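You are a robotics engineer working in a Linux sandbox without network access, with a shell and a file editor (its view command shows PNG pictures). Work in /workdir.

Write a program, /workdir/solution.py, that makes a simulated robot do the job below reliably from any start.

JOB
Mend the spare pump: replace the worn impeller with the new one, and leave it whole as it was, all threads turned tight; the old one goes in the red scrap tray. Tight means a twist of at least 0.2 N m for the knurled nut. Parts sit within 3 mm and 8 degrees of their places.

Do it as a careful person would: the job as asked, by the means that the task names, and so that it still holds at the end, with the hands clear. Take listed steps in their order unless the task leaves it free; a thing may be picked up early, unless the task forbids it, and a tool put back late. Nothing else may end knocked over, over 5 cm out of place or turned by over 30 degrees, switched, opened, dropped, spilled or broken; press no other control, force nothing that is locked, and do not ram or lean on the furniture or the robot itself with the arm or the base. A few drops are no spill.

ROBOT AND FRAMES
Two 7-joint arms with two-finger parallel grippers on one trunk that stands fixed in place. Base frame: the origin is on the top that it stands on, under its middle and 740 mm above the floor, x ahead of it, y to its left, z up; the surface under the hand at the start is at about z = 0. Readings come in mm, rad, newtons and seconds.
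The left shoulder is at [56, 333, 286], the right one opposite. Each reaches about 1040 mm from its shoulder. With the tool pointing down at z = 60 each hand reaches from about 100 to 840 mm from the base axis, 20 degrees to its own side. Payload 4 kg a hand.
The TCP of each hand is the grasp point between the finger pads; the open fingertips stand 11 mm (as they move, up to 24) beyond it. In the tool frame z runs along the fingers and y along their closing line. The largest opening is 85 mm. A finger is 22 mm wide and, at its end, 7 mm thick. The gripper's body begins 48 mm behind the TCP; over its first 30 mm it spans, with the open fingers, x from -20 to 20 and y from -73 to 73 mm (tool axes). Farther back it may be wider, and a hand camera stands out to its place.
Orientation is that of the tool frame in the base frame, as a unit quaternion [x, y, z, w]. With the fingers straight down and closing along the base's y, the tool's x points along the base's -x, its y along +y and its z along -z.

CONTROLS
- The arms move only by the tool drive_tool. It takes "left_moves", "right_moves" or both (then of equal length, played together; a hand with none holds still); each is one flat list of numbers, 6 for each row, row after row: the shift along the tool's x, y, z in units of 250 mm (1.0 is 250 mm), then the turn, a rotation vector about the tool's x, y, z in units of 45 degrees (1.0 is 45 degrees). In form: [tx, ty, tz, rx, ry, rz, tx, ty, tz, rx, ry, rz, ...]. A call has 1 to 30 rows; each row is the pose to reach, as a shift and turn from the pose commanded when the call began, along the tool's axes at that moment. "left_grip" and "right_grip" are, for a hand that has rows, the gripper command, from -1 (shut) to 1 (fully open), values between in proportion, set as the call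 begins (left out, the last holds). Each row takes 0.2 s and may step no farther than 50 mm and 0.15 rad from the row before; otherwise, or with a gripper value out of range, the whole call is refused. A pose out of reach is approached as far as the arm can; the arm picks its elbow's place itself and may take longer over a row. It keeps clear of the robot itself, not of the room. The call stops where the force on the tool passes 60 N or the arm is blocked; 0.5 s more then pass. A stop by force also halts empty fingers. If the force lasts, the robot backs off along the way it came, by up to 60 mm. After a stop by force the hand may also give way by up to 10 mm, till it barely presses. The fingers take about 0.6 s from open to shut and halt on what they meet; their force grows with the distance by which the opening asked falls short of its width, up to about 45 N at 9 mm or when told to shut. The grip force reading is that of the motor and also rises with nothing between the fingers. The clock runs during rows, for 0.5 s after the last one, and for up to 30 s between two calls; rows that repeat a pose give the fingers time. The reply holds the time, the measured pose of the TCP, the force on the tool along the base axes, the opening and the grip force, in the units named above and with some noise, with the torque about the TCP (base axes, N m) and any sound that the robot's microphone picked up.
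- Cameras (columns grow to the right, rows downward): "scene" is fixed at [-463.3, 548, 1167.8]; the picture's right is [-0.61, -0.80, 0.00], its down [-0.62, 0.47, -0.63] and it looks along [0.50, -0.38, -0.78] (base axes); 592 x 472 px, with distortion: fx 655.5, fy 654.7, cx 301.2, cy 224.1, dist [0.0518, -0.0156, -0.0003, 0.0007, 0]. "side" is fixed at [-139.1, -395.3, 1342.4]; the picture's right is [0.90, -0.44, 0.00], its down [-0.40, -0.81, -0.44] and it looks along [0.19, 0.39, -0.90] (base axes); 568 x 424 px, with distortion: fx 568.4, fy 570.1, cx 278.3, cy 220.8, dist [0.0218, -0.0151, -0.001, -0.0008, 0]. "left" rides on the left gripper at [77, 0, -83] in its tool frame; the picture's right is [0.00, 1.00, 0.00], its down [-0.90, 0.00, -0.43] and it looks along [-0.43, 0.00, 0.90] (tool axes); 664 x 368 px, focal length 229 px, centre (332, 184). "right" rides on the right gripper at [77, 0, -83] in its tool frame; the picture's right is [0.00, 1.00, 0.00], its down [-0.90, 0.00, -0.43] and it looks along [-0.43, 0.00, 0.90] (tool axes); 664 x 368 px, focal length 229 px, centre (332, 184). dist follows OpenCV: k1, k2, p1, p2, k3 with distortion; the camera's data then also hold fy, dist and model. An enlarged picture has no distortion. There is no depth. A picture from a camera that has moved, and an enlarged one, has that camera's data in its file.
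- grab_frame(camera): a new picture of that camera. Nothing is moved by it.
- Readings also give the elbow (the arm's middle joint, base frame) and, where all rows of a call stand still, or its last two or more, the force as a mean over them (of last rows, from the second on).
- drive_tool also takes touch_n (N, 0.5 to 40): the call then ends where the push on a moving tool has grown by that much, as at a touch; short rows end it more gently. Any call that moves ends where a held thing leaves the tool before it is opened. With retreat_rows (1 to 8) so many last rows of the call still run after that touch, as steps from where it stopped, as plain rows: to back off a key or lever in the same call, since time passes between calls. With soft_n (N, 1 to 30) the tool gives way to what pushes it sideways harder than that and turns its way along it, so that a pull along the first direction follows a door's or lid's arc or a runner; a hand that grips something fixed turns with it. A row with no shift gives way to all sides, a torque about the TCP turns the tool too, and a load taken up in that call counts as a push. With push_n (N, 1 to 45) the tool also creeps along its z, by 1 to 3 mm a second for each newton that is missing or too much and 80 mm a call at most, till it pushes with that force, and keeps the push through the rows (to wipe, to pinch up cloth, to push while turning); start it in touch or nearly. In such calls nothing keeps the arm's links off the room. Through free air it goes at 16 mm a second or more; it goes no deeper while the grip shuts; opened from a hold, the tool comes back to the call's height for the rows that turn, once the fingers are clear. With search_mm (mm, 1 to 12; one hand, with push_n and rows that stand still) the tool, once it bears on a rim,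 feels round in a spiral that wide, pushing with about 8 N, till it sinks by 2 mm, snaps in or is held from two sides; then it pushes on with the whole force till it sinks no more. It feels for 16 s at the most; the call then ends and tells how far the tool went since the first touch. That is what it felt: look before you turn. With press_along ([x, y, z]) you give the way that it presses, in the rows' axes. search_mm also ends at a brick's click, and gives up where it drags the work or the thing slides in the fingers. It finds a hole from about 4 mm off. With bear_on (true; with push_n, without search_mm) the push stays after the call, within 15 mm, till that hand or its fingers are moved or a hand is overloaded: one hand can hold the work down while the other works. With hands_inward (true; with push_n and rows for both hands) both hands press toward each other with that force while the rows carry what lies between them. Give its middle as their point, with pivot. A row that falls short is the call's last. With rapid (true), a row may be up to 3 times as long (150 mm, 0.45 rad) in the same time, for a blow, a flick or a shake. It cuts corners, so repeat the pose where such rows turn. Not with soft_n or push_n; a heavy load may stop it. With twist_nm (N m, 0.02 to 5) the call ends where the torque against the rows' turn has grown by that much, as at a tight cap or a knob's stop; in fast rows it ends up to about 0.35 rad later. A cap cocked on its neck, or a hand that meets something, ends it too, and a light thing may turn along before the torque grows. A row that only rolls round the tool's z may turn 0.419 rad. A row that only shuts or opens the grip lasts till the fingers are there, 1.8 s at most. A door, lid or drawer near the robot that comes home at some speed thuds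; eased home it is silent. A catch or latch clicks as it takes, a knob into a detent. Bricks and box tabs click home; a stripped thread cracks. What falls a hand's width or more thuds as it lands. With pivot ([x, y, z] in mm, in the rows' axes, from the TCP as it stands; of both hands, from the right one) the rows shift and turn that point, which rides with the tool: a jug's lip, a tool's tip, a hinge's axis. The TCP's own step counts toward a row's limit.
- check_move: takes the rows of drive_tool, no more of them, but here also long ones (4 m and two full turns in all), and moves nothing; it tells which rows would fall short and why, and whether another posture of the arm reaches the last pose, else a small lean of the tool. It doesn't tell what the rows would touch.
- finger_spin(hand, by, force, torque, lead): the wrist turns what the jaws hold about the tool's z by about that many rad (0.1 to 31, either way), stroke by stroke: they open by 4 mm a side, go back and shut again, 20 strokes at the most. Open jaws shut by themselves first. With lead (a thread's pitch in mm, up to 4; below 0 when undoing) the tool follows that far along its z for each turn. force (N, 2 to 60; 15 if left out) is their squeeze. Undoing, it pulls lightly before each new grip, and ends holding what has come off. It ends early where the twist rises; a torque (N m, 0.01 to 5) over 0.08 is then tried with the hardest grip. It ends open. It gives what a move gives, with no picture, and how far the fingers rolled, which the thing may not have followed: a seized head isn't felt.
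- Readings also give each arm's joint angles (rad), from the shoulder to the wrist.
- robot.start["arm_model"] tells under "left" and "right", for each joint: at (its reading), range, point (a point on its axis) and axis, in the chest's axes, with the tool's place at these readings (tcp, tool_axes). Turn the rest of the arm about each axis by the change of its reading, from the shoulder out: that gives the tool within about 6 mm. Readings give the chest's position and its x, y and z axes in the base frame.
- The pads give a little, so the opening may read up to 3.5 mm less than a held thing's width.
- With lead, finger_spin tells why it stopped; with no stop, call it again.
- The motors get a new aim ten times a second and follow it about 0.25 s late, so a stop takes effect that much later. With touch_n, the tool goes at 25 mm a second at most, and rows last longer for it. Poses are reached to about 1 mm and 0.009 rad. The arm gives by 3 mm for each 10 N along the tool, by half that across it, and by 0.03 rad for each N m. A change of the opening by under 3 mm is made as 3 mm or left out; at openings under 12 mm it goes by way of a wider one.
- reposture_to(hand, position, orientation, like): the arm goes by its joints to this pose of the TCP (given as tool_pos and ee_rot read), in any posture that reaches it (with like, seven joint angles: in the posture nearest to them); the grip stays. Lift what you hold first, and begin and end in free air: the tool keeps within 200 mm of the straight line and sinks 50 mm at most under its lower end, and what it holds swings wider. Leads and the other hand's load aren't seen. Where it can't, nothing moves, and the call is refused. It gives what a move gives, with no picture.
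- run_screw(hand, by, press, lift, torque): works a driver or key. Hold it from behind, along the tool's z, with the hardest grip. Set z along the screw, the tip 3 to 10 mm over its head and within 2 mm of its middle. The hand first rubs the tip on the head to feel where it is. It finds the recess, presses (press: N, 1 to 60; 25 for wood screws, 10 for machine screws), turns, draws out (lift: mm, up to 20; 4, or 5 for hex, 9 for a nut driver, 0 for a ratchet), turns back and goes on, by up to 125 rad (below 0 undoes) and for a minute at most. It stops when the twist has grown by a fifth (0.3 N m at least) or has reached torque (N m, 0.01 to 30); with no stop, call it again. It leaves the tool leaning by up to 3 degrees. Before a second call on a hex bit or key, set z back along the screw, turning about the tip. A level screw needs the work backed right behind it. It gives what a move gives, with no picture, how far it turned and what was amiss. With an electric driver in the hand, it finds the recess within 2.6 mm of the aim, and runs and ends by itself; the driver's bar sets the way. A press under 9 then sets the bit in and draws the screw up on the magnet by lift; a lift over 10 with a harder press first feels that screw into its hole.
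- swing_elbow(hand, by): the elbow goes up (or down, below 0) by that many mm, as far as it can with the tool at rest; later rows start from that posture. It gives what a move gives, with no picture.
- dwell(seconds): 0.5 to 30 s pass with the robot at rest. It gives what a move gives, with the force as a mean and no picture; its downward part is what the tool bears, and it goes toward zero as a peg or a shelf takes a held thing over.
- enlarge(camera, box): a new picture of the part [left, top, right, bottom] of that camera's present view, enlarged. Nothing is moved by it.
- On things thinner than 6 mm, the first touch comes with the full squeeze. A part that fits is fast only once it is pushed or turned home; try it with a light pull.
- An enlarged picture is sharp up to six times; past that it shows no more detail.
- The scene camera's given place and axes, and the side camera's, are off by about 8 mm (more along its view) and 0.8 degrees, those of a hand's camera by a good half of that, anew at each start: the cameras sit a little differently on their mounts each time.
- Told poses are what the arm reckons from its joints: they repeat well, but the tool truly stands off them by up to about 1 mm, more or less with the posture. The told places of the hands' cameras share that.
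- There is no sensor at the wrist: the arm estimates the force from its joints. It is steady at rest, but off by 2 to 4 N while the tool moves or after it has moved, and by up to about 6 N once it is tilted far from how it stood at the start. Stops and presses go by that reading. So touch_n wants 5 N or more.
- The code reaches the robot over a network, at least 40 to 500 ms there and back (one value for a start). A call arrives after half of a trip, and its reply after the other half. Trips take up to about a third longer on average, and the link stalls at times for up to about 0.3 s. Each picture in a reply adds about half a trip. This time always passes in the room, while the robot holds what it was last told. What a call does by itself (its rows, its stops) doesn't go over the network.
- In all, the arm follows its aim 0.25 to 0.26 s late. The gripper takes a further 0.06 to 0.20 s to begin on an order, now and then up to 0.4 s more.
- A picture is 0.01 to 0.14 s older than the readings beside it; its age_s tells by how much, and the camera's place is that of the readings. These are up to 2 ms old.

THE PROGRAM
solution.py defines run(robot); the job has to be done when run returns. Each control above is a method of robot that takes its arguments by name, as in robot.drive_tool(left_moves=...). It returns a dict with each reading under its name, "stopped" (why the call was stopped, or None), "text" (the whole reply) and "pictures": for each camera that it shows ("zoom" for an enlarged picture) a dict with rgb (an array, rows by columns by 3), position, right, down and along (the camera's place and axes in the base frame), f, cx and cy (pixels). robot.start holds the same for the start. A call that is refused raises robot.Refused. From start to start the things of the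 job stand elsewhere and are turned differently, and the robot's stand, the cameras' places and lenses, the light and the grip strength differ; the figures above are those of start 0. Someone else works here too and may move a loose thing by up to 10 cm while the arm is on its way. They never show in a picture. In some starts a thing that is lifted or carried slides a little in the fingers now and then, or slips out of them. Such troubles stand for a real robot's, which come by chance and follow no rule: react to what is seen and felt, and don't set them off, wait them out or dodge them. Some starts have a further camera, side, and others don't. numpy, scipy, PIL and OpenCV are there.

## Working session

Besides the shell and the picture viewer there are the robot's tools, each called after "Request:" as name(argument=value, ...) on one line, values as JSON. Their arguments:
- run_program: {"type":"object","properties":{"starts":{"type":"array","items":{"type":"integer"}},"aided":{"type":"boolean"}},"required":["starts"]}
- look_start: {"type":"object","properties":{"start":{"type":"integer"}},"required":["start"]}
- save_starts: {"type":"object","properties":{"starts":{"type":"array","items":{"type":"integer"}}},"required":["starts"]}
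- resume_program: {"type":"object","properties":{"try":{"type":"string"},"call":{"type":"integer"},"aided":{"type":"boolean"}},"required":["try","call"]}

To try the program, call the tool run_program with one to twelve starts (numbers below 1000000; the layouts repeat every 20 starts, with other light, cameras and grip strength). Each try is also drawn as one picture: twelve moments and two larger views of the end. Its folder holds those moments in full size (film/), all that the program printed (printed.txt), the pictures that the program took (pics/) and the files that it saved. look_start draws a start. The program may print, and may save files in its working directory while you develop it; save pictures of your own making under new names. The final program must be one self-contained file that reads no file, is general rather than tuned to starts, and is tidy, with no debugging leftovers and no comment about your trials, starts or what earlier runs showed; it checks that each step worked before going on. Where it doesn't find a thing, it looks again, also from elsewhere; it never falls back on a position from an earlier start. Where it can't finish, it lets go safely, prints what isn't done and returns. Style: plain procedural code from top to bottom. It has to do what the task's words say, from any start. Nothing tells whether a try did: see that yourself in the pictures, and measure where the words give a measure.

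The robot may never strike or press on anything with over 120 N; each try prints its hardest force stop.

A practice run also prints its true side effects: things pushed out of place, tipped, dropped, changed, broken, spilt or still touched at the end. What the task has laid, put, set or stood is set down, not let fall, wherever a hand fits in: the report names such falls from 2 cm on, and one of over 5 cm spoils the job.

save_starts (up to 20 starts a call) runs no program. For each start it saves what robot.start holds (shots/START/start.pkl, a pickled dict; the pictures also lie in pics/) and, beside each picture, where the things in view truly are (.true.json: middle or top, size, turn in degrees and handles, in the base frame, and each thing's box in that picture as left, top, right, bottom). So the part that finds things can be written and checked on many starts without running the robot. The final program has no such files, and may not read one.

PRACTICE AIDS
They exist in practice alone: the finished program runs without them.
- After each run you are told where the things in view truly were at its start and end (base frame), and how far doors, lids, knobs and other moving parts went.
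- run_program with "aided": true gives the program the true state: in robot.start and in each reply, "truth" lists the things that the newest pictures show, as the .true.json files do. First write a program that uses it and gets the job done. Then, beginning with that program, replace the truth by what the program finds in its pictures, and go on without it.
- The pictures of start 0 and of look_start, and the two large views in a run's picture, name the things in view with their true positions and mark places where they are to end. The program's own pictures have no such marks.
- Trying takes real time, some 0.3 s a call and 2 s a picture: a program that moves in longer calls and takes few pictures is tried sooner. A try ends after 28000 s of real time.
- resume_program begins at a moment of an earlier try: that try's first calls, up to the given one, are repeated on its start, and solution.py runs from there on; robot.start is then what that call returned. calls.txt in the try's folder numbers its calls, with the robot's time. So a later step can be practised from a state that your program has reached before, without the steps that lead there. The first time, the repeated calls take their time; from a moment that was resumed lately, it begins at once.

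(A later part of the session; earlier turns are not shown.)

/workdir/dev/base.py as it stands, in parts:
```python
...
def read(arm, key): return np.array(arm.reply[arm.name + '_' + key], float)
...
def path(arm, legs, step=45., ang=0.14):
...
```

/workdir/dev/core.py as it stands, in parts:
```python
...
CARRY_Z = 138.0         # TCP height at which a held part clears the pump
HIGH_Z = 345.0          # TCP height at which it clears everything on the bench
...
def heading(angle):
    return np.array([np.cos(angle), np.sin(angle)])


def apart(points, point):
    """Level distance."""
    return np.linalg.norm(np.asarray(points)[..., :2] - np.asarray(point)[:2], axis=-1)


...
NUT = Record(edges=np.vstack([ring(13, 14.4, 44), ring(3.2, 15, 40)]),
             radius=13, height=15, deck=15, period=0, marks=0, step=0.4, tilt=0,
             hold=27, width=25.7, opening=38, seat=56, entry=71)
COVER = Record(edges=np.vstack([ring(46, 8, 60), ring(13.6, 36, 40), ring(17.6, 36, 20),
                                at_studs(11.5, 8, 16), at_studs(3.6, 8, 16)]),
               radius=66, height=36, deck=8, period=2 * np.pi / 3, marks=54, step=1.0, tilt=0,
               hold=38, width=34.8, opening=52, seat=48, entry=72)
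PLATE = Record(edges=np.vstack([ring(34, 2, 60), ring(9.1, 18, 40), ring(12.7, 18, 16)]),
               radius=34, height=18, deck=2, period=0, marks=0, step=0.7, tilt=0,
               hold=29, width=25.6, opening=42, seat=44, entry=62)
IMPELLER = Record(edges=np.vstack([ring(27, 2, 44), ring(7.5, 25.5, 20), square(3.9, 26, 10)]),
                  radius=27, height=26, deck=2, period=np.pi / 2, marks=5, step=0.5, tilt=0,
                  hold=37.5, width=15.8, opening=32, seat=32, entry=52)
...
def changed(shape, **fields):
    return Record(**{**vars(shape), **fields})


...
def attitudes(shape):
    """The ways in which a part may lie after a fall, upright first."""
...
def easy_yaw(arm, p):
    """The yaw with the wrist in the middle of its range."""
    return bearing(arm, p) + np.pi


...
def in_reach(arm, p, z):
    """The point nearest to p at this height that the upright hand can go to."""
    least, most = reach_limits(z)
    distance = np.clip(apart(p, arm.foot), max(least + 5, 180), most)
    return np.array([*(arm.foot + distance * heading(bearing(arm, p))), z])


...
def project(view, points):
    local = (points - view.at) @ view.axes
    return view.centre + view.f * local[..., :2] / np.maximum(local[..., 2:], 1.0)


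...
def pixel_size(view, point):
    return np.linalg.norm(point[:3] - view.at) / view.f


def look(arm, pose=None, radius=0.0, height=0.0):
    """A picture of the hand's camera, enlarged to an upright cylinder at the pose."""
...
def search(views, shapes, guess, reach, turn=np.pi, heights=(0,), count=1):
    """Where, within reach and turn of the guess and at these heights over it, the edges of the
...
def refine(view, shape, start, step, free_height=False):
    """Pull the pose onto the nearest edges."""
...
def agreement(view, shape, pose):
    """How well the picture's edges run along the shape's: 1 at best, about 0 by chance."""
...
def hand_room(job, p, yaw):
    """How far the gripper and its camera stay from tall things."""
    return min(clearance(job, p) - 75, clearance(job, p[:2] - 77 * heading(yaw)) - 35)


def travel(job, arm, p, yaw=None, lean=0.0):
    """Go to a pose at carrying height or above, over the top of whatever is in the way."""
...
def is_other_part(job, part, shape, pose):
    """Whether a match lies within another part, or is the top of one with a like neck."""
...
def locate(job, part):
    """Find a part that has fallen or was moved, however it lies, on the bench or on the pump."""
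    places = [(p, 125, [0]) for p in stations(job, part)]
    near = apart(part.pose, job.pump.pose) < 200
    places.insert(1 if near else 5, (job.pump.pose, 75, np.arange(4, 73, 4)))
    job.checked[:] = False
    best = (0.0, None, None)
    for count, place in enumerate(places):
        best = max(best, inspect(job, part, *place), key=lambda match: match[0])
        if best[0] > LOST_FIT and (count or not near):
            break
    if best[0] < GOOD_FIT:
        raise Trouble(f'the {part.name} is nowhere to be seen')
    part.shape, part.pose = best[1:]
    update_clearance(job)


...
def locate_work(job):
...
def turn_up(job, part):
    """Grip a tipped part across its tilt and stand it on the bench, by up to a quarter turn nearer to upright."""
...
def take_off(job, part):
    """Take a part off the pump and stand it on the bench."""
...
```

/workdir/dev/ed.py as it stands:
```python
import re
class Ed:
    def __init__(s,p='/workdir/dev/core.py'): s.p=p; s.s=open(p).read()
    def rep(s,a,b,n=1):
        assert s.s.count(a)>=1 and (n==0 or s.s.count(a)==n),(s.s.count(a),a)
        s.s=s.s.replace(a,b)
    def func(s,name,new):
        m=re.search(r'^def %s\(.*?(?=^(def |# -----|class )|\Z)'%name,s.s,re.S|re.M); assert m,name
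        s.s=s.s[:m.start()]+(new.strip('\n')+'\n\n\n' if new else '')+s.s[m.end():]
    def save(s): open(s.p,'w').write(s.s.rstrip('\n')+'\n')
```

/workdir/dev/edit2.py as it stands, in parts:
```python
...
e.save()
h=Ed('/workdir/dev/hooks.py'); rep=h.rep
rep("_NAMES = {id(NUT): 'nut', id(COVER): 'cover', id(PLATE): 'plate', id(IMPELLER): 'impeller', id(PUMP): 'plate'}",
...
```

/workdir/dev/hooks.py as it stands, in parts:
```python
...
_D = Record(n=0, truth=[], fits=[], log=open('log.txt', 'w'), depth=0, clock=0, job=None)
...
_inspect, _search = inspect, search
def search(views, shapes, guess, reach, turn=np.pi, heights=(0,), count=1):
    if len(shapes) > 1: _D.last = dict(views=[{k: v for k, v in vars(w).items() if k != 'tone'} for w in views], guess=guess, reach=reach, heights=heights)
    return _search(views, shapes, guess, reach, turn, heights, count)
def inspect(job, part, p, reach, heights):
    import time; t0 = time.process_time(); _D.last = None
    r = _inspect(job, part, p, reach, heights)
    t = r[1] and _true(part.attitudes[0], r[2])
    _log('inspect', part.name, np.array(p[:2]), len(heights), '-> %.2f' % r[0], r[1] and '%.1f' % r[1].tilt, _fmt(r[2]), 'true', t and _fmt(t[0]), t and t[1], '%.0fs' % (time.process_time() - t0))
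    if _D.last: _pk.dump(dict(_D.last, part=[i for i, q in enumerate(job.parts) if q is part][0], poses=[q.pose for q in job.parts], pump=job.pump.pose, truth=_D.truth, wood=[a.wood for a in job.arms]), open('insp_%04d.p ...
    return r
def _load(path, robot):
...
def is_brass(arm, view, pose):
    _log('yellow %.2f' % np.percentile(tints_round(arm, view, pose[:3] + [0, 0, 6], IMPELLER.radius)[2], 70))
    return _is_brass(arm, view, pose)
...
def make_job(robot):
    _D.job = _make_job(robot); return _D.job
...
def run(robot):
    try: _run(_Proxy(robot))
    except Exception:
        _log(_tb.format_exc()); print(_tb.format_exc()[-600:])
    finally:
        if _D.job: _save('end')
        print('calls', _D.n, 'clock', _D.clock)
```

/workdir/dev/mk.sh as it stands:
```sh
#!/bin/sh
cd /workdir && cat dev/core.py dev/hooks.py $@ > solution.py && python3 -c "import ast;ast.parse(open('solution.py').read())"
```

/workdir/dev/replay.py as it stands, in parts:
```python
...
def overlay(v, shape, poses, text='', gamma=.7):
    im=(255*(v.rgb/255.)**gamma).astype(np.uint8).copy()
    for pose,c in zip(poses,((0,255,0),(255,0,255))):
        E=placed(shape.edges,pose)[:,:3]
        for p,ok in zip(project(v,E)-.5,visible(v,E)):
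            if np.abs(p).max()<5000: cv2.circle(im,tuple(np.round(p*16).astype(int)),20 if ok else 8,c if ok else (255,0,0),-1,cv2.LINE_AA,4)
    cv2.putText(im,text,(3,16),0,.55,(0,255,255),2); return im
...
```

```bash
cd /workdir && dev/L 021_start53 0 99 200 " \. " | head -20; ls runs/021_start53
```

```text
 0 0.0 > recover knurled nut
 1 704.3 > locate knurled nut
 11 730.9 inspect knurled nut [307.3 499.8] 1 -> 0.91 0.0 [275.3 508.1 -0.0 -0.0] true [274.0 507.0 0.0 106.0] 180 2s
calls.txt
film
film.png
fits.pkl
insp_0011.pkl
log.txt
pics
printed.txt
solution.py
state_0014_end.pkl
```

```bash
cd /workdir && cat > dev/t_insp.py <<'E'
from replay import *
def load(f):
    d=pickle.load(open(f,'rb')); vs=[]
    for w in d['views']:
        v=Record(**w); v.tone=cv2.GaussianBlur(np.sqrt(v.rgb.astype(np.float32)+6),(0,0),0.9); vs.append(v)
    return d,vs
def crop(v,shape,pose,text,half=45):
    k=4; c=project(v,pose[:3]+[0,0,shape.height/2]); r=int(max(half,shape.radius*1.7/pixel_size(v,pose)))
    M=np.array([[150/r,0,150-c[0]*150/r],[0,150/r,150-c[1]*150/r]])
    w=Record(**vars(v)); w.rgb=cv2.warpAffine(v.rgb,M,(300,300),flags=cv2.INTER_CUBIC); w.f=v.f*150/r; w.centre=(v.centre-.5)*150/r+M[:,2]+.5
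    return overlay(w,shape,[pose],text)
if __name__=='__main__':
    if os.path.exists('/workdir/view/s.png'): os.remove('/workdir/view/s.png')
    rows=[]
    for f in sys.argv[1:]:
        d,vs=load(f); base=[COVER,PLATE,IMPELLER,IMPELLER,NUT,NUT,NUT][d['part']]; row=[]
        for sh in attitudes(base):
            m,step=search(vs,[sh],d['guess'],d['reach'],heights=d['heights'],count=3)
            t=min([t for t in d['truth'] if ['cover','plate','impeller','impeller','nut','nut','nut'][d['part']] in t['name']],key=lambda t:apart(t['centre'],d['guess']))
            p=min([p for _,p in m[:3]],key=lambda p:apart(p,t['centre'])>15)
            ps=[refine(v,sh,p,step) for v in vs]; sc=[agreement(v,sh,q) for v,q in zip(vs,ps)]
            print('%.1f'%sh.tilt,np.round(sc,2).tolist(),'spread %.1f'%np.std(ps,axis=0)[:2].max(),'common',np.round([agreement(v,sh,np.mean(ps,0)) for v in vs],2).tolist(),np.mean(ps,0),t['centre'],t['tilt'])
            row.append(crop(vs[0],sh,ps[0],'%.1f %.2f'%(sh.tilt,np.mean(sc)),20))
        rows.append(np.hstack(row))
    cv2.imwrite('/workdir/view/s.png',np.vstack(rows)[...,::-1])
E
cd dev && python3 t_insp.py ../runs/021_start53/insp_0011.pkl
```

```text
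0.0 [0.949999988079071, 0.8700000047683716, 0.8999999761581421] spread 0.8 common [0.9300000071525574, 0.800000011920929, 0.8500000238418579] [275.3 508.1  -0.   -0. ] [274.0, 507.0, 8.0] 180
0.7 [0.8600000143051147, 0.47999998927116394, 0.8399999737739563] spread 0.1 common [0.8399999737739563, 0.4699999988079071, 0.7699999809265137] [272.5 509.5   0.   -0.4] [274.0, 507.0, 8.0] 180
1.6 [0.2800000011920929, 0.18000000715255737, 0.25999999046325684] spread 1.3 common [0.25999999046325684, 0.20999999344348907, 0.2800000011920929] [276.9 502.1  -0.   -1.7] [274.0, 507.0, 8.0] 180
3.1 [0.7300000190734863, 0.7400000095367432, 0.699999988079071] spread 0.6 common [0.7200000286102295, 0.6800000071525574, 0.6800000071525574] [275.2 508.2  -0.    0. ] [274.0, 507.0, 8.0] 180
```

View /workdir/view/s.png

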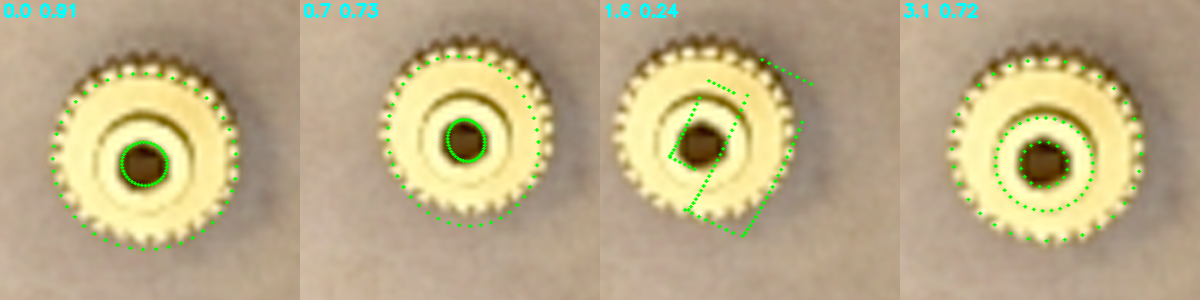

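```bash
cd /workdir && cat > dev/edit3.py <<'E'
from ed import Ed
e=Ed(); rep=e.rep
e.func('inspect','''
def views_round(job, guess, radius, height, z):
    """Pictures of a place from three sides, with the TCP at the height z. Gives the arm and them."""
    arm = min(job.arms, key=lambda a: abs(apart(guess, a.foot) - 400) + 150 * a.parked + 1000 * (a.pump is None))
    views = []
    for yaw in easy_yaw(arm, guess) + np.array([0, 2.1, -2.1, 1.05, -1.05]):
        p = in_reach(arm, guess[:2] - 50 * heading(yaw), z)
        if len(views) < 3 and (z == HIGH_Z or hand_room(job, p, yaw) > -10):
            with suppress(job.robot.Refused, Barred):
                travel(job, arm, p, yaw)
                views.append(look(arm, guess, radius, height))
    return arm, views


def inspect(job, part, guess, reach, heights, z=HIGH_Z):
    """The score, attitude and pose of the best match for the part round a guess."""
    arm, views = views_round(job, guess, 1.15 * reach + part.attitudes[0].radius, max(heights) + part.shape.height, z)
    best = (0.0, None, None)
    if not views:
        return best
    matches, step = search(views, part.attitudes, guess, reach, heights=heights, count=5)
    for shape, pose in [match for match in matches if not is_other_part(job, part, *match)][:8]:
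        poses = [refine(view, shape, pose, step) for view in views]
        score = np.mean([agreement(view, shape, pose) for view, pose in zip(views, poses)])
        pose = np.mean(poses, axis=0)
        if part.attitudes[0] is IMPELLER and any(is_brass(arm, view, pose) for view in views) != (part is job.new):
            continue
        best = max(best, (score, shape, pose), key=lambda match: match[0])
    return best
''')
rep("inspect(job, part, *place)","inspect(job, part, np.array([*p[:2], 0, part.pose[3]]), reach, heights)")
rep("for count, place in enumerate(places):","for count, (p, reach, heights) in enumerate(places):")
e.save()
h=Ed('/workdir/dev/hooks.py'); rep=h.rep
rep("def inspect(job, part, p, reach, heights):","def inspect(job, part, p, reach, heights, z=HIGH_Z):")
rep("_inspect(job, part, p, reach, heights)","_inspect(job, part, p, reach, heights, z)")
rep("if len(shapes) > 1: _D.last","if len(views) > 1 or len(shapes) > 1: _D.last")
h.save()
E
cd dev && python3 edit3.py && cd .. && cat > dev/x_tip.py <<'E'
def _see(job, nut):
    full = attitudes(NUT)
    sc, sh, pose = inspect(job, nut, np.array([*nut.pose[:2], 0, 0]), 125, [0])
    t = min([t for t in _D.truth if 'nut' in t['name']], key=lambda t: apart(t['centre'], nut.pose))
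    nut.attitudes = [NUT, min(full, key=lambda a: abs(np.degrees(a.tilt) - t['tilt']))][1:]
    nut.shape = nut.attitudes[0]
    sc, sh, nut.pose = inspect(job, nut, np.array([*t['centre'][:2], 0, 0]), 10, [0], CARRY_Z)
    nut.attitudes = full
    print('tilt', t['tilt'], t['centre'], end='; ')
def _tip(job, nut, tilt):
    keep = nut.shape
    nut.shape = changed(keep, tilt=tilt)
    nut.pose[3] += np.pi
    turn_up(job, nut)
    nut.shape = keep
def mend(job, to_do):
    locate_work(job)
    nut = job.nuts[0]
    for q in job.parts: q.place = None
    take_off(job, nut)
    _see(job, nut)
    for step in (np.pi / 2, np.pi / 2, None, None, 0.8, None):
        if step: _tip(job, nut, step)
        elif nut.shape.tilt: turn_up(job, nut)
        _see(job, nut)
    del to_do[:]
E
dev/mk.sh dev/x_tip.py
```

```text
(no output)
```

Request:
run_program(starts=[63,64,66,69,70,71,62,67], aided=true)

```text
start 63: the program ran to its end; ended at 375 s after 153 calls; force stops 0; side effects: none; picture: runs/022_start63/film.png
truly, at the start (base frame, mm): new impeller middle [142.0, 188.0, 13.0], turned 124.0 degrees; wear plate middle [210.0, 50.0, 53.0], turned -90.0 degrees; pump cover middle [200.0, 50.0, 66.0], turned -90.0 degrees; knurled nut middle [237.0, 3.0, 63.0], turned -90.0 degrees; knurled nut middle [237.0, 97.0, 63.0], turned -90.0 degrees; knurled nut middle [156.0, 50.0, 63.0], turned -90.0 degrees; worn impeller middle [210.0, 50.0, 45.0], turned -90.0 degrees; red scrap tray top [190.0, -220.0, 4.0], turned -90.0 degrees; leaflet middle [520.0, -39.0, 133.0], turned -90.0 degrees; scrap tray middle [190.0, -220.0, 15.0], turned -90.0 degrees; thread tape middle [570.0, -430.0, 8.0], turned -90.0 degrees; parts box middle [560.0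, 490.0, 58.0], turned -85.0 degrees
truly, at the end (base frame, mm): new impeller middle [142.0, 188.0, 13.0], turned 124.0 degrees; wear plate middle [210.0, 50.0, 53.0], turned -90.0 degrees; pump cover middle [200.0, 50.0, 66.0], turned -90.0 degrees; knurled nut middle [237.0, 3.0, 63.0], turned -90.0 degrees; knurled nut middle [210.0, -88.0, 8.0], turned 25.0 degrees; knurled nut middle [156.0, 50.0, 63.0], turned -90.0 degrees; worn impeller middle [210.0, 50.0, 45.0], turned -90.0 degrees; red scrap tray top [190.0, -220.0, 4.0], turned -90.0 degrees; scrap tray middle [190.0, -220.0, 15.0], turned -90.0 degrees; leaflet middle [520.0, -39.0, 133.0], turned -90.0 degrees
tilt 0 [210.0, -88.0, 8.0]; olution.py", line 1384, in g
    _log('>', name, *[x.name if hasattr(x, 'name') else _fmt(x) if isinstance(x, np.ndarray) and len(x) > 2 else x if isinstance(x, (float, int)) else '' for x in a])
                                                        ~~~~^^^
  File "solution.py", line 1314, in _fmt
    return 'None' if p is None else '[%.1f %.1f %.1f %.1f]' % (*p[:3], np.degrees(wrap(p[3])) if len(p) > 3 else 0)
                                    ~~~~~~~~~~~~~~~~~~~~~~~~^~~~~~~~~~~~~~~~~~~~~~~~~~~~~~~~~~~~~~~~~~~~~~~~~~~~~~~
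TypeError: only length-1 arrays can be converted to Python scalars

calls 153 clock 374.3

start 64: the program ran to its end; ended at 402 s after 164 calls; force stops 0; side effects: none; picture: runs/022_start64/film.png
truly, at the start (base frame, mm): new impeller middle [321.0, 176.0, 13.0], turned -171.0 degrees; wear plate middle [210.0, 50.0, 53.0], turned -90.0 degrees; pump cover middle [200.0, 50.0, 66.0], turned -90.0 degrees; knurled nut middle [237.0, 3.0, 63.0], turned -90.0 degrees; knurled nut middle [237.0, 97.0, 63.0], turned -90.0 degrees; knurled nut middle [156.0, 50.0, 63.0], turned -90.0 degrees; worn impeller middle [210.0, 50.0, 45.0], turned -90.0 degrees; red scrap tray top [190.0, -220.0, 4.0], turned -90.0 degrees; leaflet middle [502.0, 4.0, 133.0], turned -95.0 degrees; parts box middle [560.0, 490.0, 58.0], turned -85.0 degrees; scrap tray middle [190.0, -220.0, 15.0], turned -90.0 degrees; thread tape middle [570.0, -430.0, 8.0], turned -90.0 degrees
truly, at the end (base frame, mm): new impeller middle [321.0, 176.0, 13.0], turned -171.0 degrees; wear plate middle [210.0, 50.0, 53.0], turned -90.0 degrees; pump cover middle [200.0, 50.0, 66.0], turned -90.0 degrees; knurled nut middle [237.0, 3.0, 63.0], turned -90.0 degrees; knurled nut middle [212.0, -89.0, 8.0], turned 24.0 degrees; knurled nut middle [156.0, 50.0, 63.0], turned -90.0 degrees; worn impeller middle [210.0, 50.0, 45.0], turned -90.0 degrees; red scrap tray top [190.0, -220.0, 4.0], turned -90.0 degrees; scrap tray middle [190.0, -220.0, 15.0], turned -90.0 degrees; leaflet middle [502.0, 4.0, 133.0], turned -95.0 degrees
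tilt 0 [212.0, -89.0, 8.0]; olution.py", line 1384, in g
    _log('>', name, *[x.name if hasattr(x, 'name') else _fmt(x) if isinstance(x, np.ndarray) and len(x) > 2 else x if isinstance(x, (float, int)) else '' for x in a])
                                                        ~~~~^^^
  File "solution.py", line 1314, in _fmt
    return 'None' if p is None else '[%.1f %.1f %.1f %.1f]' % (*p[:3], np.degrees(wrap(p[3])) if len(p) > 3 else 0)
                                    ~~~~~~~~~~~~~~~~~~~~~~~~^~~~~~~~~~~~~~~~~~~~~~~~~~~~~~~~~~~~~~~~~~~~~~~~~~~~~~~
TypeError: only length-1 arrays can be converted to Python scalars

calls 164 clock 401.2

start 66: the program ran to its end; ended at 359 s after 150 calls; force stops 0; side effects: none; picture: runs/022_start66/film.png
truly, at the start (base frame, mm): new impeller middle [179.0, 196.0, 13.0], turned 90.0 degrees; wear plate middle [210.0, 50.0, 53.0], turned -90.0 degrees; pump cover middle [200.0, 50.0, 66.0], turned -90.0 degrees; knurled nut middle [237.0, 3.0, 63.0], turned -90.0 degrees; knurled nut middle [237.0, 97.0, 63.0], turned -90.0 degrees; knurled nut middle [156.0, 50.0, 63.0], turned -90.0 degrees; worn impeller middle [210.0, 50.0, 45.0], turned -90.0 degrees; red scrap tray top [190.0, -220.0, 4.0], turned -90.0 degrees; parts box middle [560.0, 490.0, 58.0], turned -85.0 degrees; leaflet middle [495.0, -69.0, 133.0], turned -96.0 degrees; scrap tray middle [190.0, -220.0, 15.0], turned -90.0 degrees
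truly, at the end (base frame, mm): new impeller middle [179.0, 196.0, 13.0], turned 90.0 degrees; wear plate middle [210.0, 50.0, 53.0], turned -90.0 degrees; pump cover middle [200.0, 50.0, 66.0], turned -90.0 degrees; knurled nut middle [237.0, 3.0, 63.0], turned -90.0 degrees; knurled nut middle [209.0, -89.0, 8.0], turned 24.0 degrees; knurled nut middle [156.0, 50.0, 63.0], turned -90.0 degrees; worn impeller middle [210.0, 50.0, 45.0], turned -90.0 degrees; red scrap tray top [190.0, -220.0, 4.0], turned -90.0 degrees; scrap tray middle [190.0, -220.0, 15.0], turned -90.0 degrees; leaflet middle [495.0, -69.0, 133.0], turned -96.0 degrees
tilt 0 [209.0, -89.0, 8.0]; olution.py", line 1384, in g
    _log('>', name, *[x.name if hasattr(x, 'name') else _fmt(x) if isinstance(x, np.ndarray) and len(x) > 2 else x if isinstance(x, (float, int)) else '' for x in a])
                                                        ~~~~^^^
  File "solution.py", line 1314, in _fmt
    return 'None' if p is None else '[%.1f %.1f %.1f %.1f]' % (*p[:3], np.degrees(wrap(p[3])) if len(p) > 3 else 0)
                                    ~~~~~~~~~~~~~~~~~~~~~~~~^~~~~~~~~~~~~~~~~~~~~~~~~~~~~~~~~~~~~~~~~~~~~~~~~~~~~~~
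TypeError: only length-1 arrays can be converted to Python scalars

calls 150 clock 358.4

start 69: the program ran to its end; ended at 408 s after 165 calls; force stops 0; side effects: none; picture: runs/022_start69/film.png
truly, at the start (base frame, mm): new impeller middle [296.0, 102.0, 13.0], turned 48.0 degrees; wear plate middle [325.0, -170.0, 53.0], turned -45.0 degrees; pump cover middle [318.0, -177.0, 66.0], turned -45.0 degrees; knurled nut middle [377.0, -184.0, 63.0], turned -45.0 degrees; knurled nut middle [311.0, -117.0, 63.0], turned -45.0 degrees; knurled nut middle [287.0, -208.0, 63.0], turned -45.0 degrees; worn impeller middle [325.0, -170.0, 45.0], turned -45.0 degrees; red scrap tray top [502.0, -375.0, 4.0], turned -45.0 degrees; leaflet middle [573.0, -28.0, 133.0], turned -55.0 degrees; scrap tray middle [502.0, -375.0, 15.0], turned -45.0 degrees
truly, at the end (base frame, mm): new impeller middle [296.0, 102.0, 13.0], turned 48.0 degrees; wear plate middle [325.0, -170.0, 53.0], turned -45.0 degrees; pump cover middle [318.0, -177.0, 66.0], turned -45.0 degrees; knurled nut middle [377.0, -184.0, 63.0], turned -45.0 degrees; knurled nut middle [228.0, -72.0, 8.0], turned 91.0 degrees; knurled nut middle [287.0, -208.0, 63.0], turned -45.0 degrees; worn impeller middle [325.0, -170.0, 45.0], turned -45.0 degrees; red scrap tray top [502.0, -375.0, 4.0], turned -45.0 degrees; leaflet middle [573.0, -28.0, 133.0], turned -55.0 degrees; scrap tray middle [502.0, -375.0, 15.0], turned -45.0 degrees; parts box middle [262.0, 389.0, 58.0], turned -40.0 degrees
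tilt 0 [228.0, -72.0, 8.0]; olution.py", line 1384, in g
    _log('>', name, *[x.name if hasattr(x, 'name') else _fmt(x) if isinstance(x, np.ndarray) and len(x) > 2 else x if isinstance(x, (float, int)) else '' for x in a])
                                                        ~~~~^^^
  File "solution.py", line 1314, in _fmt
    return 'None' if p is None else '[%.1f %.1f %.1f %.1f]' % (*p[:3], np.degrees(wrap(p[3])) if len(p) > 3 else 0)
                                    ~~~~~~~~~~~~~~~~~~~~~~~~^~~~~~~~~~~~~~~~~~~~~~~~~~~~~~~~~~~~~~~~~~~~~~~~~~~~~~~
TypeError: only length-1 arrays can be converted to Python scalars

calls 165 clock 407.5

start 70: the program ran to its end; ended at 356 s after 149 calls; force stops 0; side effects: none; picture: runs/022_start70/film.png
truly, at the start (base frame, mm): new impeller middle [199.0, 274.0, 13.0], turned 133.0 degrees; wear plate middle [210.0, 50.0, 53.0], turned -90.0 degrees; pump cover middle [200.0, 50.0, 66.0], turned -90.0 degrees; knurled nut middle [237.0, 3.0, 63.0], turned -90.0 degrees; knurled nut middle [237.0, 97.0, 63.0], turned -90.0 degrees; knurled nut middle [156.0, 50.0, 63.0], turned -90.0 degrees; worn impeller middle [210.0, 50.0, 45.0], turned -90.0 degrees; red scrap tray top [190.0, -220.0, 4.0], turned -90.0 degrees; leaflet middle [499.0, 160.0, 133.0], turned -90.0 degrees; scrap tray middle [190.0, -220.0, 15.0], turned -90.0 degrees; parts box middle [560.0, 490.0, 58.0], turned -85.0 degrees
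truly, at the end (base frame, mm): new impeller middle [199.0, 274.0, 13.0], turned 133.0 degrees; wear plate middle [210.0, 50.0, 53.0], turned -90.0 degrees; pump cover middle [200.0, 50.0, 66.0], turned -90.0 degrees; knurled nut middle [237.0, 3.0, 63.0], turned -90.0 degrees; knurled nut middle [209.0, -88.0, 8.0], turned 25.0 degrees; knurled nut middle [156.0, 50.0, 63.0], turned -90.0 degrees; worn impeller middle [210.0, 50.0, 45.0], turned -90.0 degrees; red scrap tray top [190.0, -220.0, 4.0], turned -90.0 degrees; scrap tray middle [190.0, -220.0, 15.0], turned -90.0 degrees; leaflet middle [499.0, 160.0, 133.0], turned -90.0 degrees
tilt 0 [209.0, -88.0, 8.0]; olution.py", line 1384, in g
    _log('>', name, *[x.name if hasattr(x, 'name') else _fmt(x) if isinstance(x, np.ndarray) and len(x) > 2 else x if isinstance(x, (float, int)) else '' for x in a])
                                                        ~~~~^^^
  File "solution.py", line 1314, in _fmt
    return 'None' if p is None else '[%.1f %.1f %.1f %.1f]' % (*p[:3], np.degrees(wrap(p[3])) if len(p) > 3 else 0)
                                    ~~~~~~~~~~~~~~~~~~~~~~~~^~~~~~~~~~~~~~~~~~~~~~~~~~~~~~~~~~~~~~~~~~~~~~~~~~~~~~~
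TypeError: only length-1 arrays can be converted to Python scalars

calls 149 clock 355.5

start 71: the program ran to its end; ended at 416 s after 165 calls; force stops 0; side effects: none; picture: runs/022_start71/film.png
truly, at the start (base frame, mm): new impeller middle [318.0, 496.0, 13.0], turned -111.0 degrees; wear plate middle [210.0, 250.0, 53.0], turned -90.0 degrees; pump cover middle [200.0, 250.0, 66.0], turned -90.0 degrees; knurled nut middle [237.0, 203.0, 63.0], turned -90.0 degrees; knurled nut middle [237.0, 297.0, 63.0], turned -90.0 degrees; knurled nut middle [156.0, 250.0, 63.0], turned -90.0 degrees; worn impeller middle [210.0, 250.0, 45.0], turned -90.0 degrees; red scrap tray top [190.0, -20.0, 4.0], turned -90.0 degrees; leaflet middle [543.0, 247.0, 133.0], turned -91.0 degrees; parts box middle [560.0, 690.0, 58.0], turned -85.0 degrees; scrap tray middle [190.0, -20.0, 15.0], turned -90.0 degrees
truly, at the end (base frame, mm): new impeller middle [318.0, 496.0, 13.0], turned -111.0 degrees; wear plate middle [210.0, 250.0, 53.0], turned -90.0 degrees; pump cover middle [200.0, 250.0, 66.0], turned -90.0 degrees; knurled nut middle [237.0, 203.0, 63.0], turned -90.0 degrees; knurled nut middle [213.0, 112.0, 8.0], turned -115.0 degrees; knurled nut middle [156.0, 250.0, 63.0], turned -90.0 degrees; worn impeller middle [210.0, 250.0, 45.0], turned -90.0 degrees; red scrap tray top [190.0, -20.0, 4.0], turned -90.0 degrees; scrap tray middle [190.0, -20.0, 15.0], turned -90.0 degrees; leaflet middle [543.0, 247.0, 133.0], turned -91.0 degrees
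tilt 0 [213.0, 112.0, 8.0]; olution.py", line 1384, in g
    _log('>', name, *[x.name if hasattr(x, 'name') else _fmt(x) if isinstance(x, np.ndarray) and len(x) > 2 else x if isinstance(x, (float, int)) else '' for x in a])
                                                        ~~~~^^^
  File "solution.py", line 1314, in _fmt
    return 'None' if p is None else '[%.1f %.1f %.1f %.1f]' % (*p[:3], np.degrees(wrap(p[3])) if len(p) > 3 else 0)
                                    ~~~~~~~~~~~~~~~~~~~~~~~~^~~~~~~~~~~~~~~~~~~~~~~~~~~~~~~~~~~~~~~~~~~~~~~~~~~~~~~
TypeError: only length-1 arrays can be converted to Python scalars

calls 164 clock 415.5

start 62: the program ran to its end; ended at 421 s after 167 calls; force stops 0; side effects: none; picture: runs/022_start62/film.png
truly, at the start (base frame, mm): new impeller middle [205.0, 98.0, 13.0], turned -63.0 degrees; wear plate middle [260.0, -200.0, 53.0], turned -90.0 degrees; pump cover middle [250.0, -200.0, 66.0], turned -90.0 degrees; knurled nut middle [287.0, -247.0, 63.0], turned -90.0 degrees; knurled nut middle [287.0, -153.0, 63.0], turned -90.0 degrees; knurled nut middle [206.0, -200.0, 63.0], turned -90.0 degrees; red scrap tray top [240.0, -470.0, 4.0], turned -90.0 degrees; scrap tray middle [240.0, -470.0, 15.0], turned -90.0 degrees; leaflet middle [568.0, -264.0, 133.0], turned -100.0 degrees; parts box middle [610.0, 240.0, 58.0], turned -85.0 degrees; thread tape middle [620.0, -680.0, 8.0], turned -90.0 degrees
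truly, at the end (base frame, mm): new impeller middle [205.0, 98.0, 13.0], turned -63.0 degrees; wear plate middle [260.0, -200.0, 53.0], turned -90.0 degrees; pump cover middle [250.0, -200.0, 66.0], turned -90.0 degrees; knurled nut middle [287.0, -247.0, 63.0], turned -90.0 degrees; knurled nut middle [261.0, -60.0, 8.0], turned 48.0 degrees; knurled nut middle [206.0, -200.0, 63.0], turned -90.0 degrees; red scrap tray top [240.0, -470.0, 4.0], turned -90.0 degrees; leaflet middle [568.0, -264.0, 133.0], turned -100.0 degrees; scrap tray middle [240.0, -470.0, 15.0], turned -90.0 degrees
tilt 0 [261.0, -60.0, 8.0]; olution.py", line 1384, in g
    _log('>', name, *[x.name if hasattr(x, 'name') else _fmt(x) if isinstance(x, np.ndarray) and len(x) > 2 else x if isinstance(x, (float, int)) else '' for x in a])
                                                        ~~~~^^^
  File "solution.py", line 1314, in _fmt
    return 'None' if p is None else '[%.1f %.1f %.1f %.1f]' % (*p[:3], np.degrees(wrap(p[3])) if len(p) > 3 else 0)
                                    ~~~~~~~~~~~~~~~~~~~~~~~~^~~~~~~~~~~~~~~~~~~~~~~~~~~~~~~~~~~~~~~~~~~~~~~~~~~~~~~
TypeError: only length-1 arrays can be converted to Python scalars

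calls 167 clock 420.6

start 67: the program ran to its end; ended at 383 s after 172 calls; force stops 0; side effects: none; picture: runs/022_start67/film.png
truly, at the start (base frame, mm): new impeller middle [567.0, 372.0, 13.0], turned -170.0 degrees; wear plate middle [290.0, 134.0, 53.0], turned -135.0 degrees; pump cover middle [283.0, 141.0, 66.0], turned -135.0 degrees; knurled nut middle [276.0, 82.0, 63.0], turned -135.0 degrees; knurled nut middle [342.0, 148.0, 63.0], turned -135.0 degrees; knurled nut middle [252.0, 173.0, 63.0], turned -135.0 degrees; worn impeller middle [290.0, 134.0, 45.0], turned -135.0 degrees; red scrap tray top [209.0, 260.0, 4.0], turned 135.0 degrees; leaflet middle [512.0, -48.0, 133.0], turned -128.0 degrees; scrap tray middle [209.0, 260.0, 15.0], turned 135.0 degrees
truly, at the end (base frame, mm): new impeller middle [567.0, 372.0, 13.0], turned -170.0 degrees; wear plate middle [290.0, 134.0, 53.0], turned -135.0 degrees; pump cover middle [283.0, 141.0, 66.0], turned -135.0 degrees; knurled nut middle [276.0, 82.0, 63.0], turned -135.0 degrees; knurled nut middle [389.0, 233.0, 8.0], turned 14.0 degrees; knurled nut middle [252.0, 173.0, 63.0], turned -135.0 degrees; worn impeller middle [290.0, 134.0, 45.0], turned -135.0 degrees; red scrap tray top [209.0, 260.0, 4.0], turned 135.0 degrees; scrap tray middle [209.0, 260.0, 15.0], turned 135.0 degrees; leaflet middle [512.0, -48.0, 133.0], turned -128.0 degrees
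tilt 0 [389.0, 233.0, 8.0]; olution.py", line 1384, in g
    _log('>', name, *[x.name if hasattr(x, 'name') else _fmt(x) if isinstance(x, np.ndarray) and len(x) > 2 else x if isinstance(x, (float, int)) else '' for x in a])
                                                        ~~~~^^^
  File "solution.py", line 1314, in _fmt
    return 'None' if p is None else '[%.1f %.1f %.1f %.1f]' % (*p[:3], np.degrees(wrap(p[3])) if len(p) > 3 else 0)
                                    ~~~~~~~~~~~~~~~~~~~~~~~~^~~~~~~~~~~~~~~~~~~~~~~~~~~~~~~~~~~~~~~~~~~~~~~~~~~~~~~
TypeError: only length-1 arrays can be converted to Python scalars

calls 172 clock 383.3
```

```bash
cd /workdir && sed -i 's/isinstance(x, np.ndarray) and len(x) > 2/isinstance(x, np.ndarray) and x.ndim == 1 and len(x) > 2/' dev/hooks.py && sed -i 's/print(_tb.format_exc()\[-600:\])/print(_tb.format_exc()[-160:])/' dev/hooks.py && python3 - <<'E'
s=open('/workdir/dev/x_tip.py').read()
s=s.replace("""    locate_work(job)
    nut = job.nuts[0]
    for q in job.parts: q.place = None
    take_off(job, nut)
    _see(job, nut)
""","""    nut = job.nuts[0]
""")+"def make_job(robot): return _load('/workdir/runs/022_start63/state_0153_end.pkl', robot)\n"
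open('/workdir/dev/x_tip1.py','w').write(s)
E
dev/mk.sh dev/x_tip1.py
```

```text
(no output)
```

Request:
resume_program(try="022_start63", call=153, aided=true)

```text
start 63: the program ran to its end; ended at 988 s after 178 calls; force stops 0; side effects: none; picture: runs/023_start63/film.png
truly, at the start (base frame, mm): new impeller middle [142.0, 188.0, 13.0], turned 124.0 degrees; wear plate middle [210.0, 50.0, 53.0], turned -90.0 degrees; pump cover middle [200.0, 50.0, 66.0], turned -90.0 degrees; knurled nut middle [237.0, 3.0, 63.0], turned -90.0 degrees; knurled nut middle [237.0, 97.0, 63.0], turned -90.0 degrees; knurled nut middle [156.0, 50.0, 63.0], turned -90.0 degrees; worn impeller middle [210.0, 50.0, 45.0], turned -90.0 degrees; red scrap tray top [190.0, -220.0, 4.0], turned -90.0 degrees; leaflet middle [520.0, -39.0, 133.0], turned -90.0 degrees; scrap tray middle [190.0, -220.0, 15.0], turned -90.0 degrees; thread tape middle [570.0, -430.0, 8.0], turned -90.0 degrees; parts box middle [560.0, 490.0, 58.0], turned -85.0 degrees
truly, at the end (base frame, mm): new impeller middle [142.0, 188.0, 13.0], turned 124.0 degrees; wear plate middle [210.0, 50.0, 53.0], turned -90.0 degrees; pump cover middle [200.0, 50.0, 66.0], turned -90.0 degrees; knurled nut middle [237.0, 3.0, 63.0], turned -90.0 degrees; knurled nut middle [426.0, 307.0, 13.0], turned 46.0 degrees; knurled nut middle [156.0, 50.0, 63.0], turned -90.0 degrees; worn impeller middle [210.0, 50.0, 45.0], turned -90.0 degrees; red scrap tray top [190.0, -220.0, 4.0], turned -90.0 degrees
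tilt 90 [426.0, 307.0, 13.0]; tilt 90 [426.0, 307.0, 13.0]; tilt 90 [426.0, 307.0, 13.0]; tilt 90 [426.0, 307.0, 13.0]; tilt 90 [426.0, 307.0, 13.0]; tilt 90 [426.0, 307.0, 13.0]; The pump is mended.
calls 178 clock 987.7
```

```bash
cd /workdir && dev/L 023_start63 0 62 175 "repos\|> free\|> inspect" | head -60
```

```text
 0 0.0 > turn_up knurled nut
 0 0.0 < free_place [420.0 304.0 0.0 0.0]
 0 0.0 > grip left knurled nut -0.2
 3 386.8 . l - {'left_grip': -0.11} -> [209.6 -92.5 137.6] y109.6 F [-0.2 0.5 -0.4] T-0.05 w37.7 
 4 386.8 fit nut/1.6 guess [208.5 -88.8 0.0 0.0] -> [208.6 -88.3 0.0 0.0] score 0.58 err [-1.4 -0.3 0.0 0.0] tilt 0
 5 392.1 . l drive [ 21.2 -0.2 107.1 0.0] {'touch_n': 10} -> [209.3 -91.7 28.6] y109.6 F [ 1.7 0.3 -0.7] T0.06 w37.7 
 6 392.1 fit nut/1.6 guess [208.6 -88.3 0.0 0.0] -> [208.8 -88.4 0.0 0.0] score 0.60 err [-1.2 -0.4 0.0 0.0] tilt 0
 7 393.2 . l drive [ 0.4 -0.6 -0.3 0.0] {'touch_n': 10} -> [210.9 -91.9 28.6] y109.6 F [ 1.2 0.3 -1.9] T0.05 w37.7 
 8 394.0 . l drive [-0.3 0.8 -0.2 0.0] {'touch_n': 10} -> [209.9 -92.6 29.5] y109.6 F [ 0.3 0.7 -1.9] T0.03 w37.7 
 9 394.9 . l drive [-0.4 -0.4 0.8 0.0] {'touch_n': 10} -> [209.9 -91.9 28.4] y109.6 F [ 1.1 1.0 -2.4] T0.06 w37.7 
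 10 395.9 . l - {'left_grip': -1.0} -> [210.0 -92.0 28.5] y109.6 F [ 1.5 0.3 -2.7] T0.10 w26.1 
 10 395.9 < grip True
 11 397.3 . l drive [ -21.7 0.0 -107.0 0.0] -> [210.3 -91.6 138.3] y109.6 F [ 2.3 0.0 -3.7] T0.03 w26.1 
 16 410.1 . l drive [-18.2 0.0 32.6 0.0] {'touch_n': 20} -> [407.1 317.0 106.0] y135.0 F [ 3.8 1.8 -1.5] T-0.37 w26.1 
 17 414.0 . l drive [-76.6 0.0 22.9 -0.0] {'touch_n': 12} -> [406.6 316.2 26.3] y134.9 F [3.5 0.7 2.6] T-0.35 w26.1 
 18 415.4 . l drive [-19.2 0.0 5.7 0.0] {'touch_n': 7} -> [407.0 316.4 25.7] y134.9 F [1.7 1.5 0.1] T-0.28 w26.1 STOP4 touch
 19 416.5 . l - {'left_grip': -0.11} -> [406.8 316.5 26.2] y135.0 F [1.7 1.1 2.8] T-0.32 w37.7 
 20 417.8 . l drive [107.1 0.4 -33.7 0.2] -> [405.1 317.7 137.9] y134.9 F [ 3.0 2.8 -2.7] T-0.44 w37.7 
 21 420.7 . l drive [ 0.0 0.0 0.0 -0.0] -> [406.0 317.7 137.4] y135.1 F [ 1.0 0.8 -1.1] T-0.03 w37.7 
 27 442.8 inspect knurled nut [420.0 304.0] 1 -> 0.57 1.6 [422.2 308.2 0.0 134.9] true [426.0 307.0 -6.0 136.0] 90 2s
 38 484.9 inspect knurled nut [426.0 307.0] 1 -> 0.54 1.6 [421.4 307.4 0.0 136.2] true [426.0 307.0 -6.0 136.0] 90 1s
 38 484.9 > turn_up knurled nut
 38 484.9 < free_place [420.0 304.0 0.0 0.0]
 38 484.9 > grip left knurled nut -0.2
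 43 501.8 . l - {'left_grip': -0.11} -> [423.8 304.7 137.8] y136.3 F [ 1.2 -0.4 -0.6] T0.05 w37.7 
 44 501.8 fit nut/1.6 guess [421.4 307.4 0.0 -43.8] -> [422.6 308.5 -0.0 -44.9] score 0.50 err [-3.4 1.5 6.0 179.1] tilt 90
 45 502.9 . l drive [ 0.2 -1.9 -0.2 0.0] {'touch_n': 10} -> [425.9 305.9 138.5] y136.3 F [ 0.3 -0.3 -1.7] T0.06 w37.7 
 46 507.8 . l drive [ 21.1 0.0 104.1 0.0] {'touch_n': 10} -> [425.1 306.2 31.7] y136.3 F [0.6 0.7 0.0] T0.18 w37.7 
 47 507.8 fit nut/1.6 guess [422.6 308.5 -0.0 -44.9] -> [416.3 314.3 0.0 -44.7] score 0.27 err [-9.7 7.3 6.0 179.3] tilt 90
 48 509.6 . l drive [ -21.1 0.0 -104.1 0.0] -> [425.3 305.3 138.5] y136.3 F [-0.2 1.1 -2.8] T-0.20 w37.7 
 48 509.6 < grip False
 54 531.0 inspect knurled nut [422.6 308.5] 1 -> 0.53 1.6 [422.1 308.2 0.0 135.0] true [426.0 307.0 -6.0 136.0] 90 2s
```

```bash
cd /workdir && dev/L 023_start63 63 110 150 "repos\|> free\|> inspect\| \. " | head -22; cd dev; python3 replay.py 023_start63:44,47,$(awk '$3=="fit" && $1>63 {print $1}' ../runs/023_start63/log.txt | head -4 | paste -sd,)
```

```text
 65 572.9 inspect knurled nut [426.0 307.0] 1 -> 0.49 1.6 [422.7 308.6 -0.0 135.9] true [426.0 307.0 -6.0 136.0] 90 1s
 65 572.9 > turn_up knurled nut
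 65 572.9 < free_place [420.0 304.0 0.0 0.0]
 65 572.9 > grip left knurled nut -0.2
 71 597.7 fit nut/1.6 guess [422.7 308.6 -0.0 135.9] -> [422.2 308.4 0.0 138.2] score 0.55 err [-3.8 1.4 6.0 2.2] tilt 90
 73 602.9 fit nut/1.6 guess [422.2 308.4 0.0 138.2] -> [428.9 302.4 -0.0 135.9] score 0.30 err [2.9 -4.6 6.0 -0.1] tilt 90
 74 604.5 < grip False
 81 633.9 inspect knurled nut [422.2 308.4] 1 -> 0.58 1.6 [422.3 308.3 0.0 135.4] true [426.0 307.0 -6.0 136.0] 90 2s
 92 675.6 inspect knurled nut [426.0 307.0] 1 -> 0.55 1.6 [421.8 307.7 -0.0 135.5] true [426.0 307.0 -6.0 136.0] 90 1s
 92 675.6 > turn_up knurled nut
 92 675.6 < free_place [420.0 304.0 0.0 0.0]
 92 675.6 > grip left knurled nut -0.2
 98 701.0 fit nut/1.6 guess [421.8 307.7 -0.0 135.5] -> [422.2 308.6 0.0 138.2] score 0.55 err [-3.8 1.6 6.0 2.2] tilt 90
 100 706.3 fit nut/1.6 guess [422.2 308.6 0.0 138.2] -> [429.0 302.7 0.0 135.8] score 0.30 err [3.0 -4.3 6.0 -0.2] tilt 90
 101 707.9 < grip False
 108 737.2 inspect knurled nut [422.2 308.6] 1 -> 0.54 1.6 [422.2 308.3 0.0 135.2] true [426.0 307.0 -6.0 136.0] 90 2sTraceback (most recent call last):
  File "/workdir/dev/replay.py", line 34, in <module>
    f=fs[0]; ims.append(overlay(view_of(run,f),f.get('model') or getattr(core,f['shape']),[f['pose']],'%s %d %.2f'%(run,n,f['score'])))
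                                ~~~~~~~^^^^^^^
  File "/workdir/dev/replay.py", line 16, in view_of
    def view_of(run, f): return make_view(picture(run,f['n']), f['mount'], f['tool'], f['opening'])
                                          ~~~~~~~^^^^^^^^^^^^
  File "/workdir/dev/replay.py", line 12, in picture
    n=max(c for c in calls if c<=n)
ValueError: max() iterable argument is empty
```

```bash
cd /workdir/dev && python3 - <<'E'
from ed import Ed
r=Ed('/workdir/dev/replay.py')
r.rep("    n=max(c for c in calls if c<=n)\n","    if 'locate_work' not in open(d+'/log.txt').read(): n+=max(int(l.split()[0]) for l in open(d+'/calls.txt') if l[0].isdigit())-int(open(d+'/printed.txt').read().split('calls ')[-1].split()[0])\n    n=max(c for c in calls if c<=n)\n"); r.save()
E
python3 replay.py 023_start63:44,47,71,73,4,6
```

```text
(no output)
```

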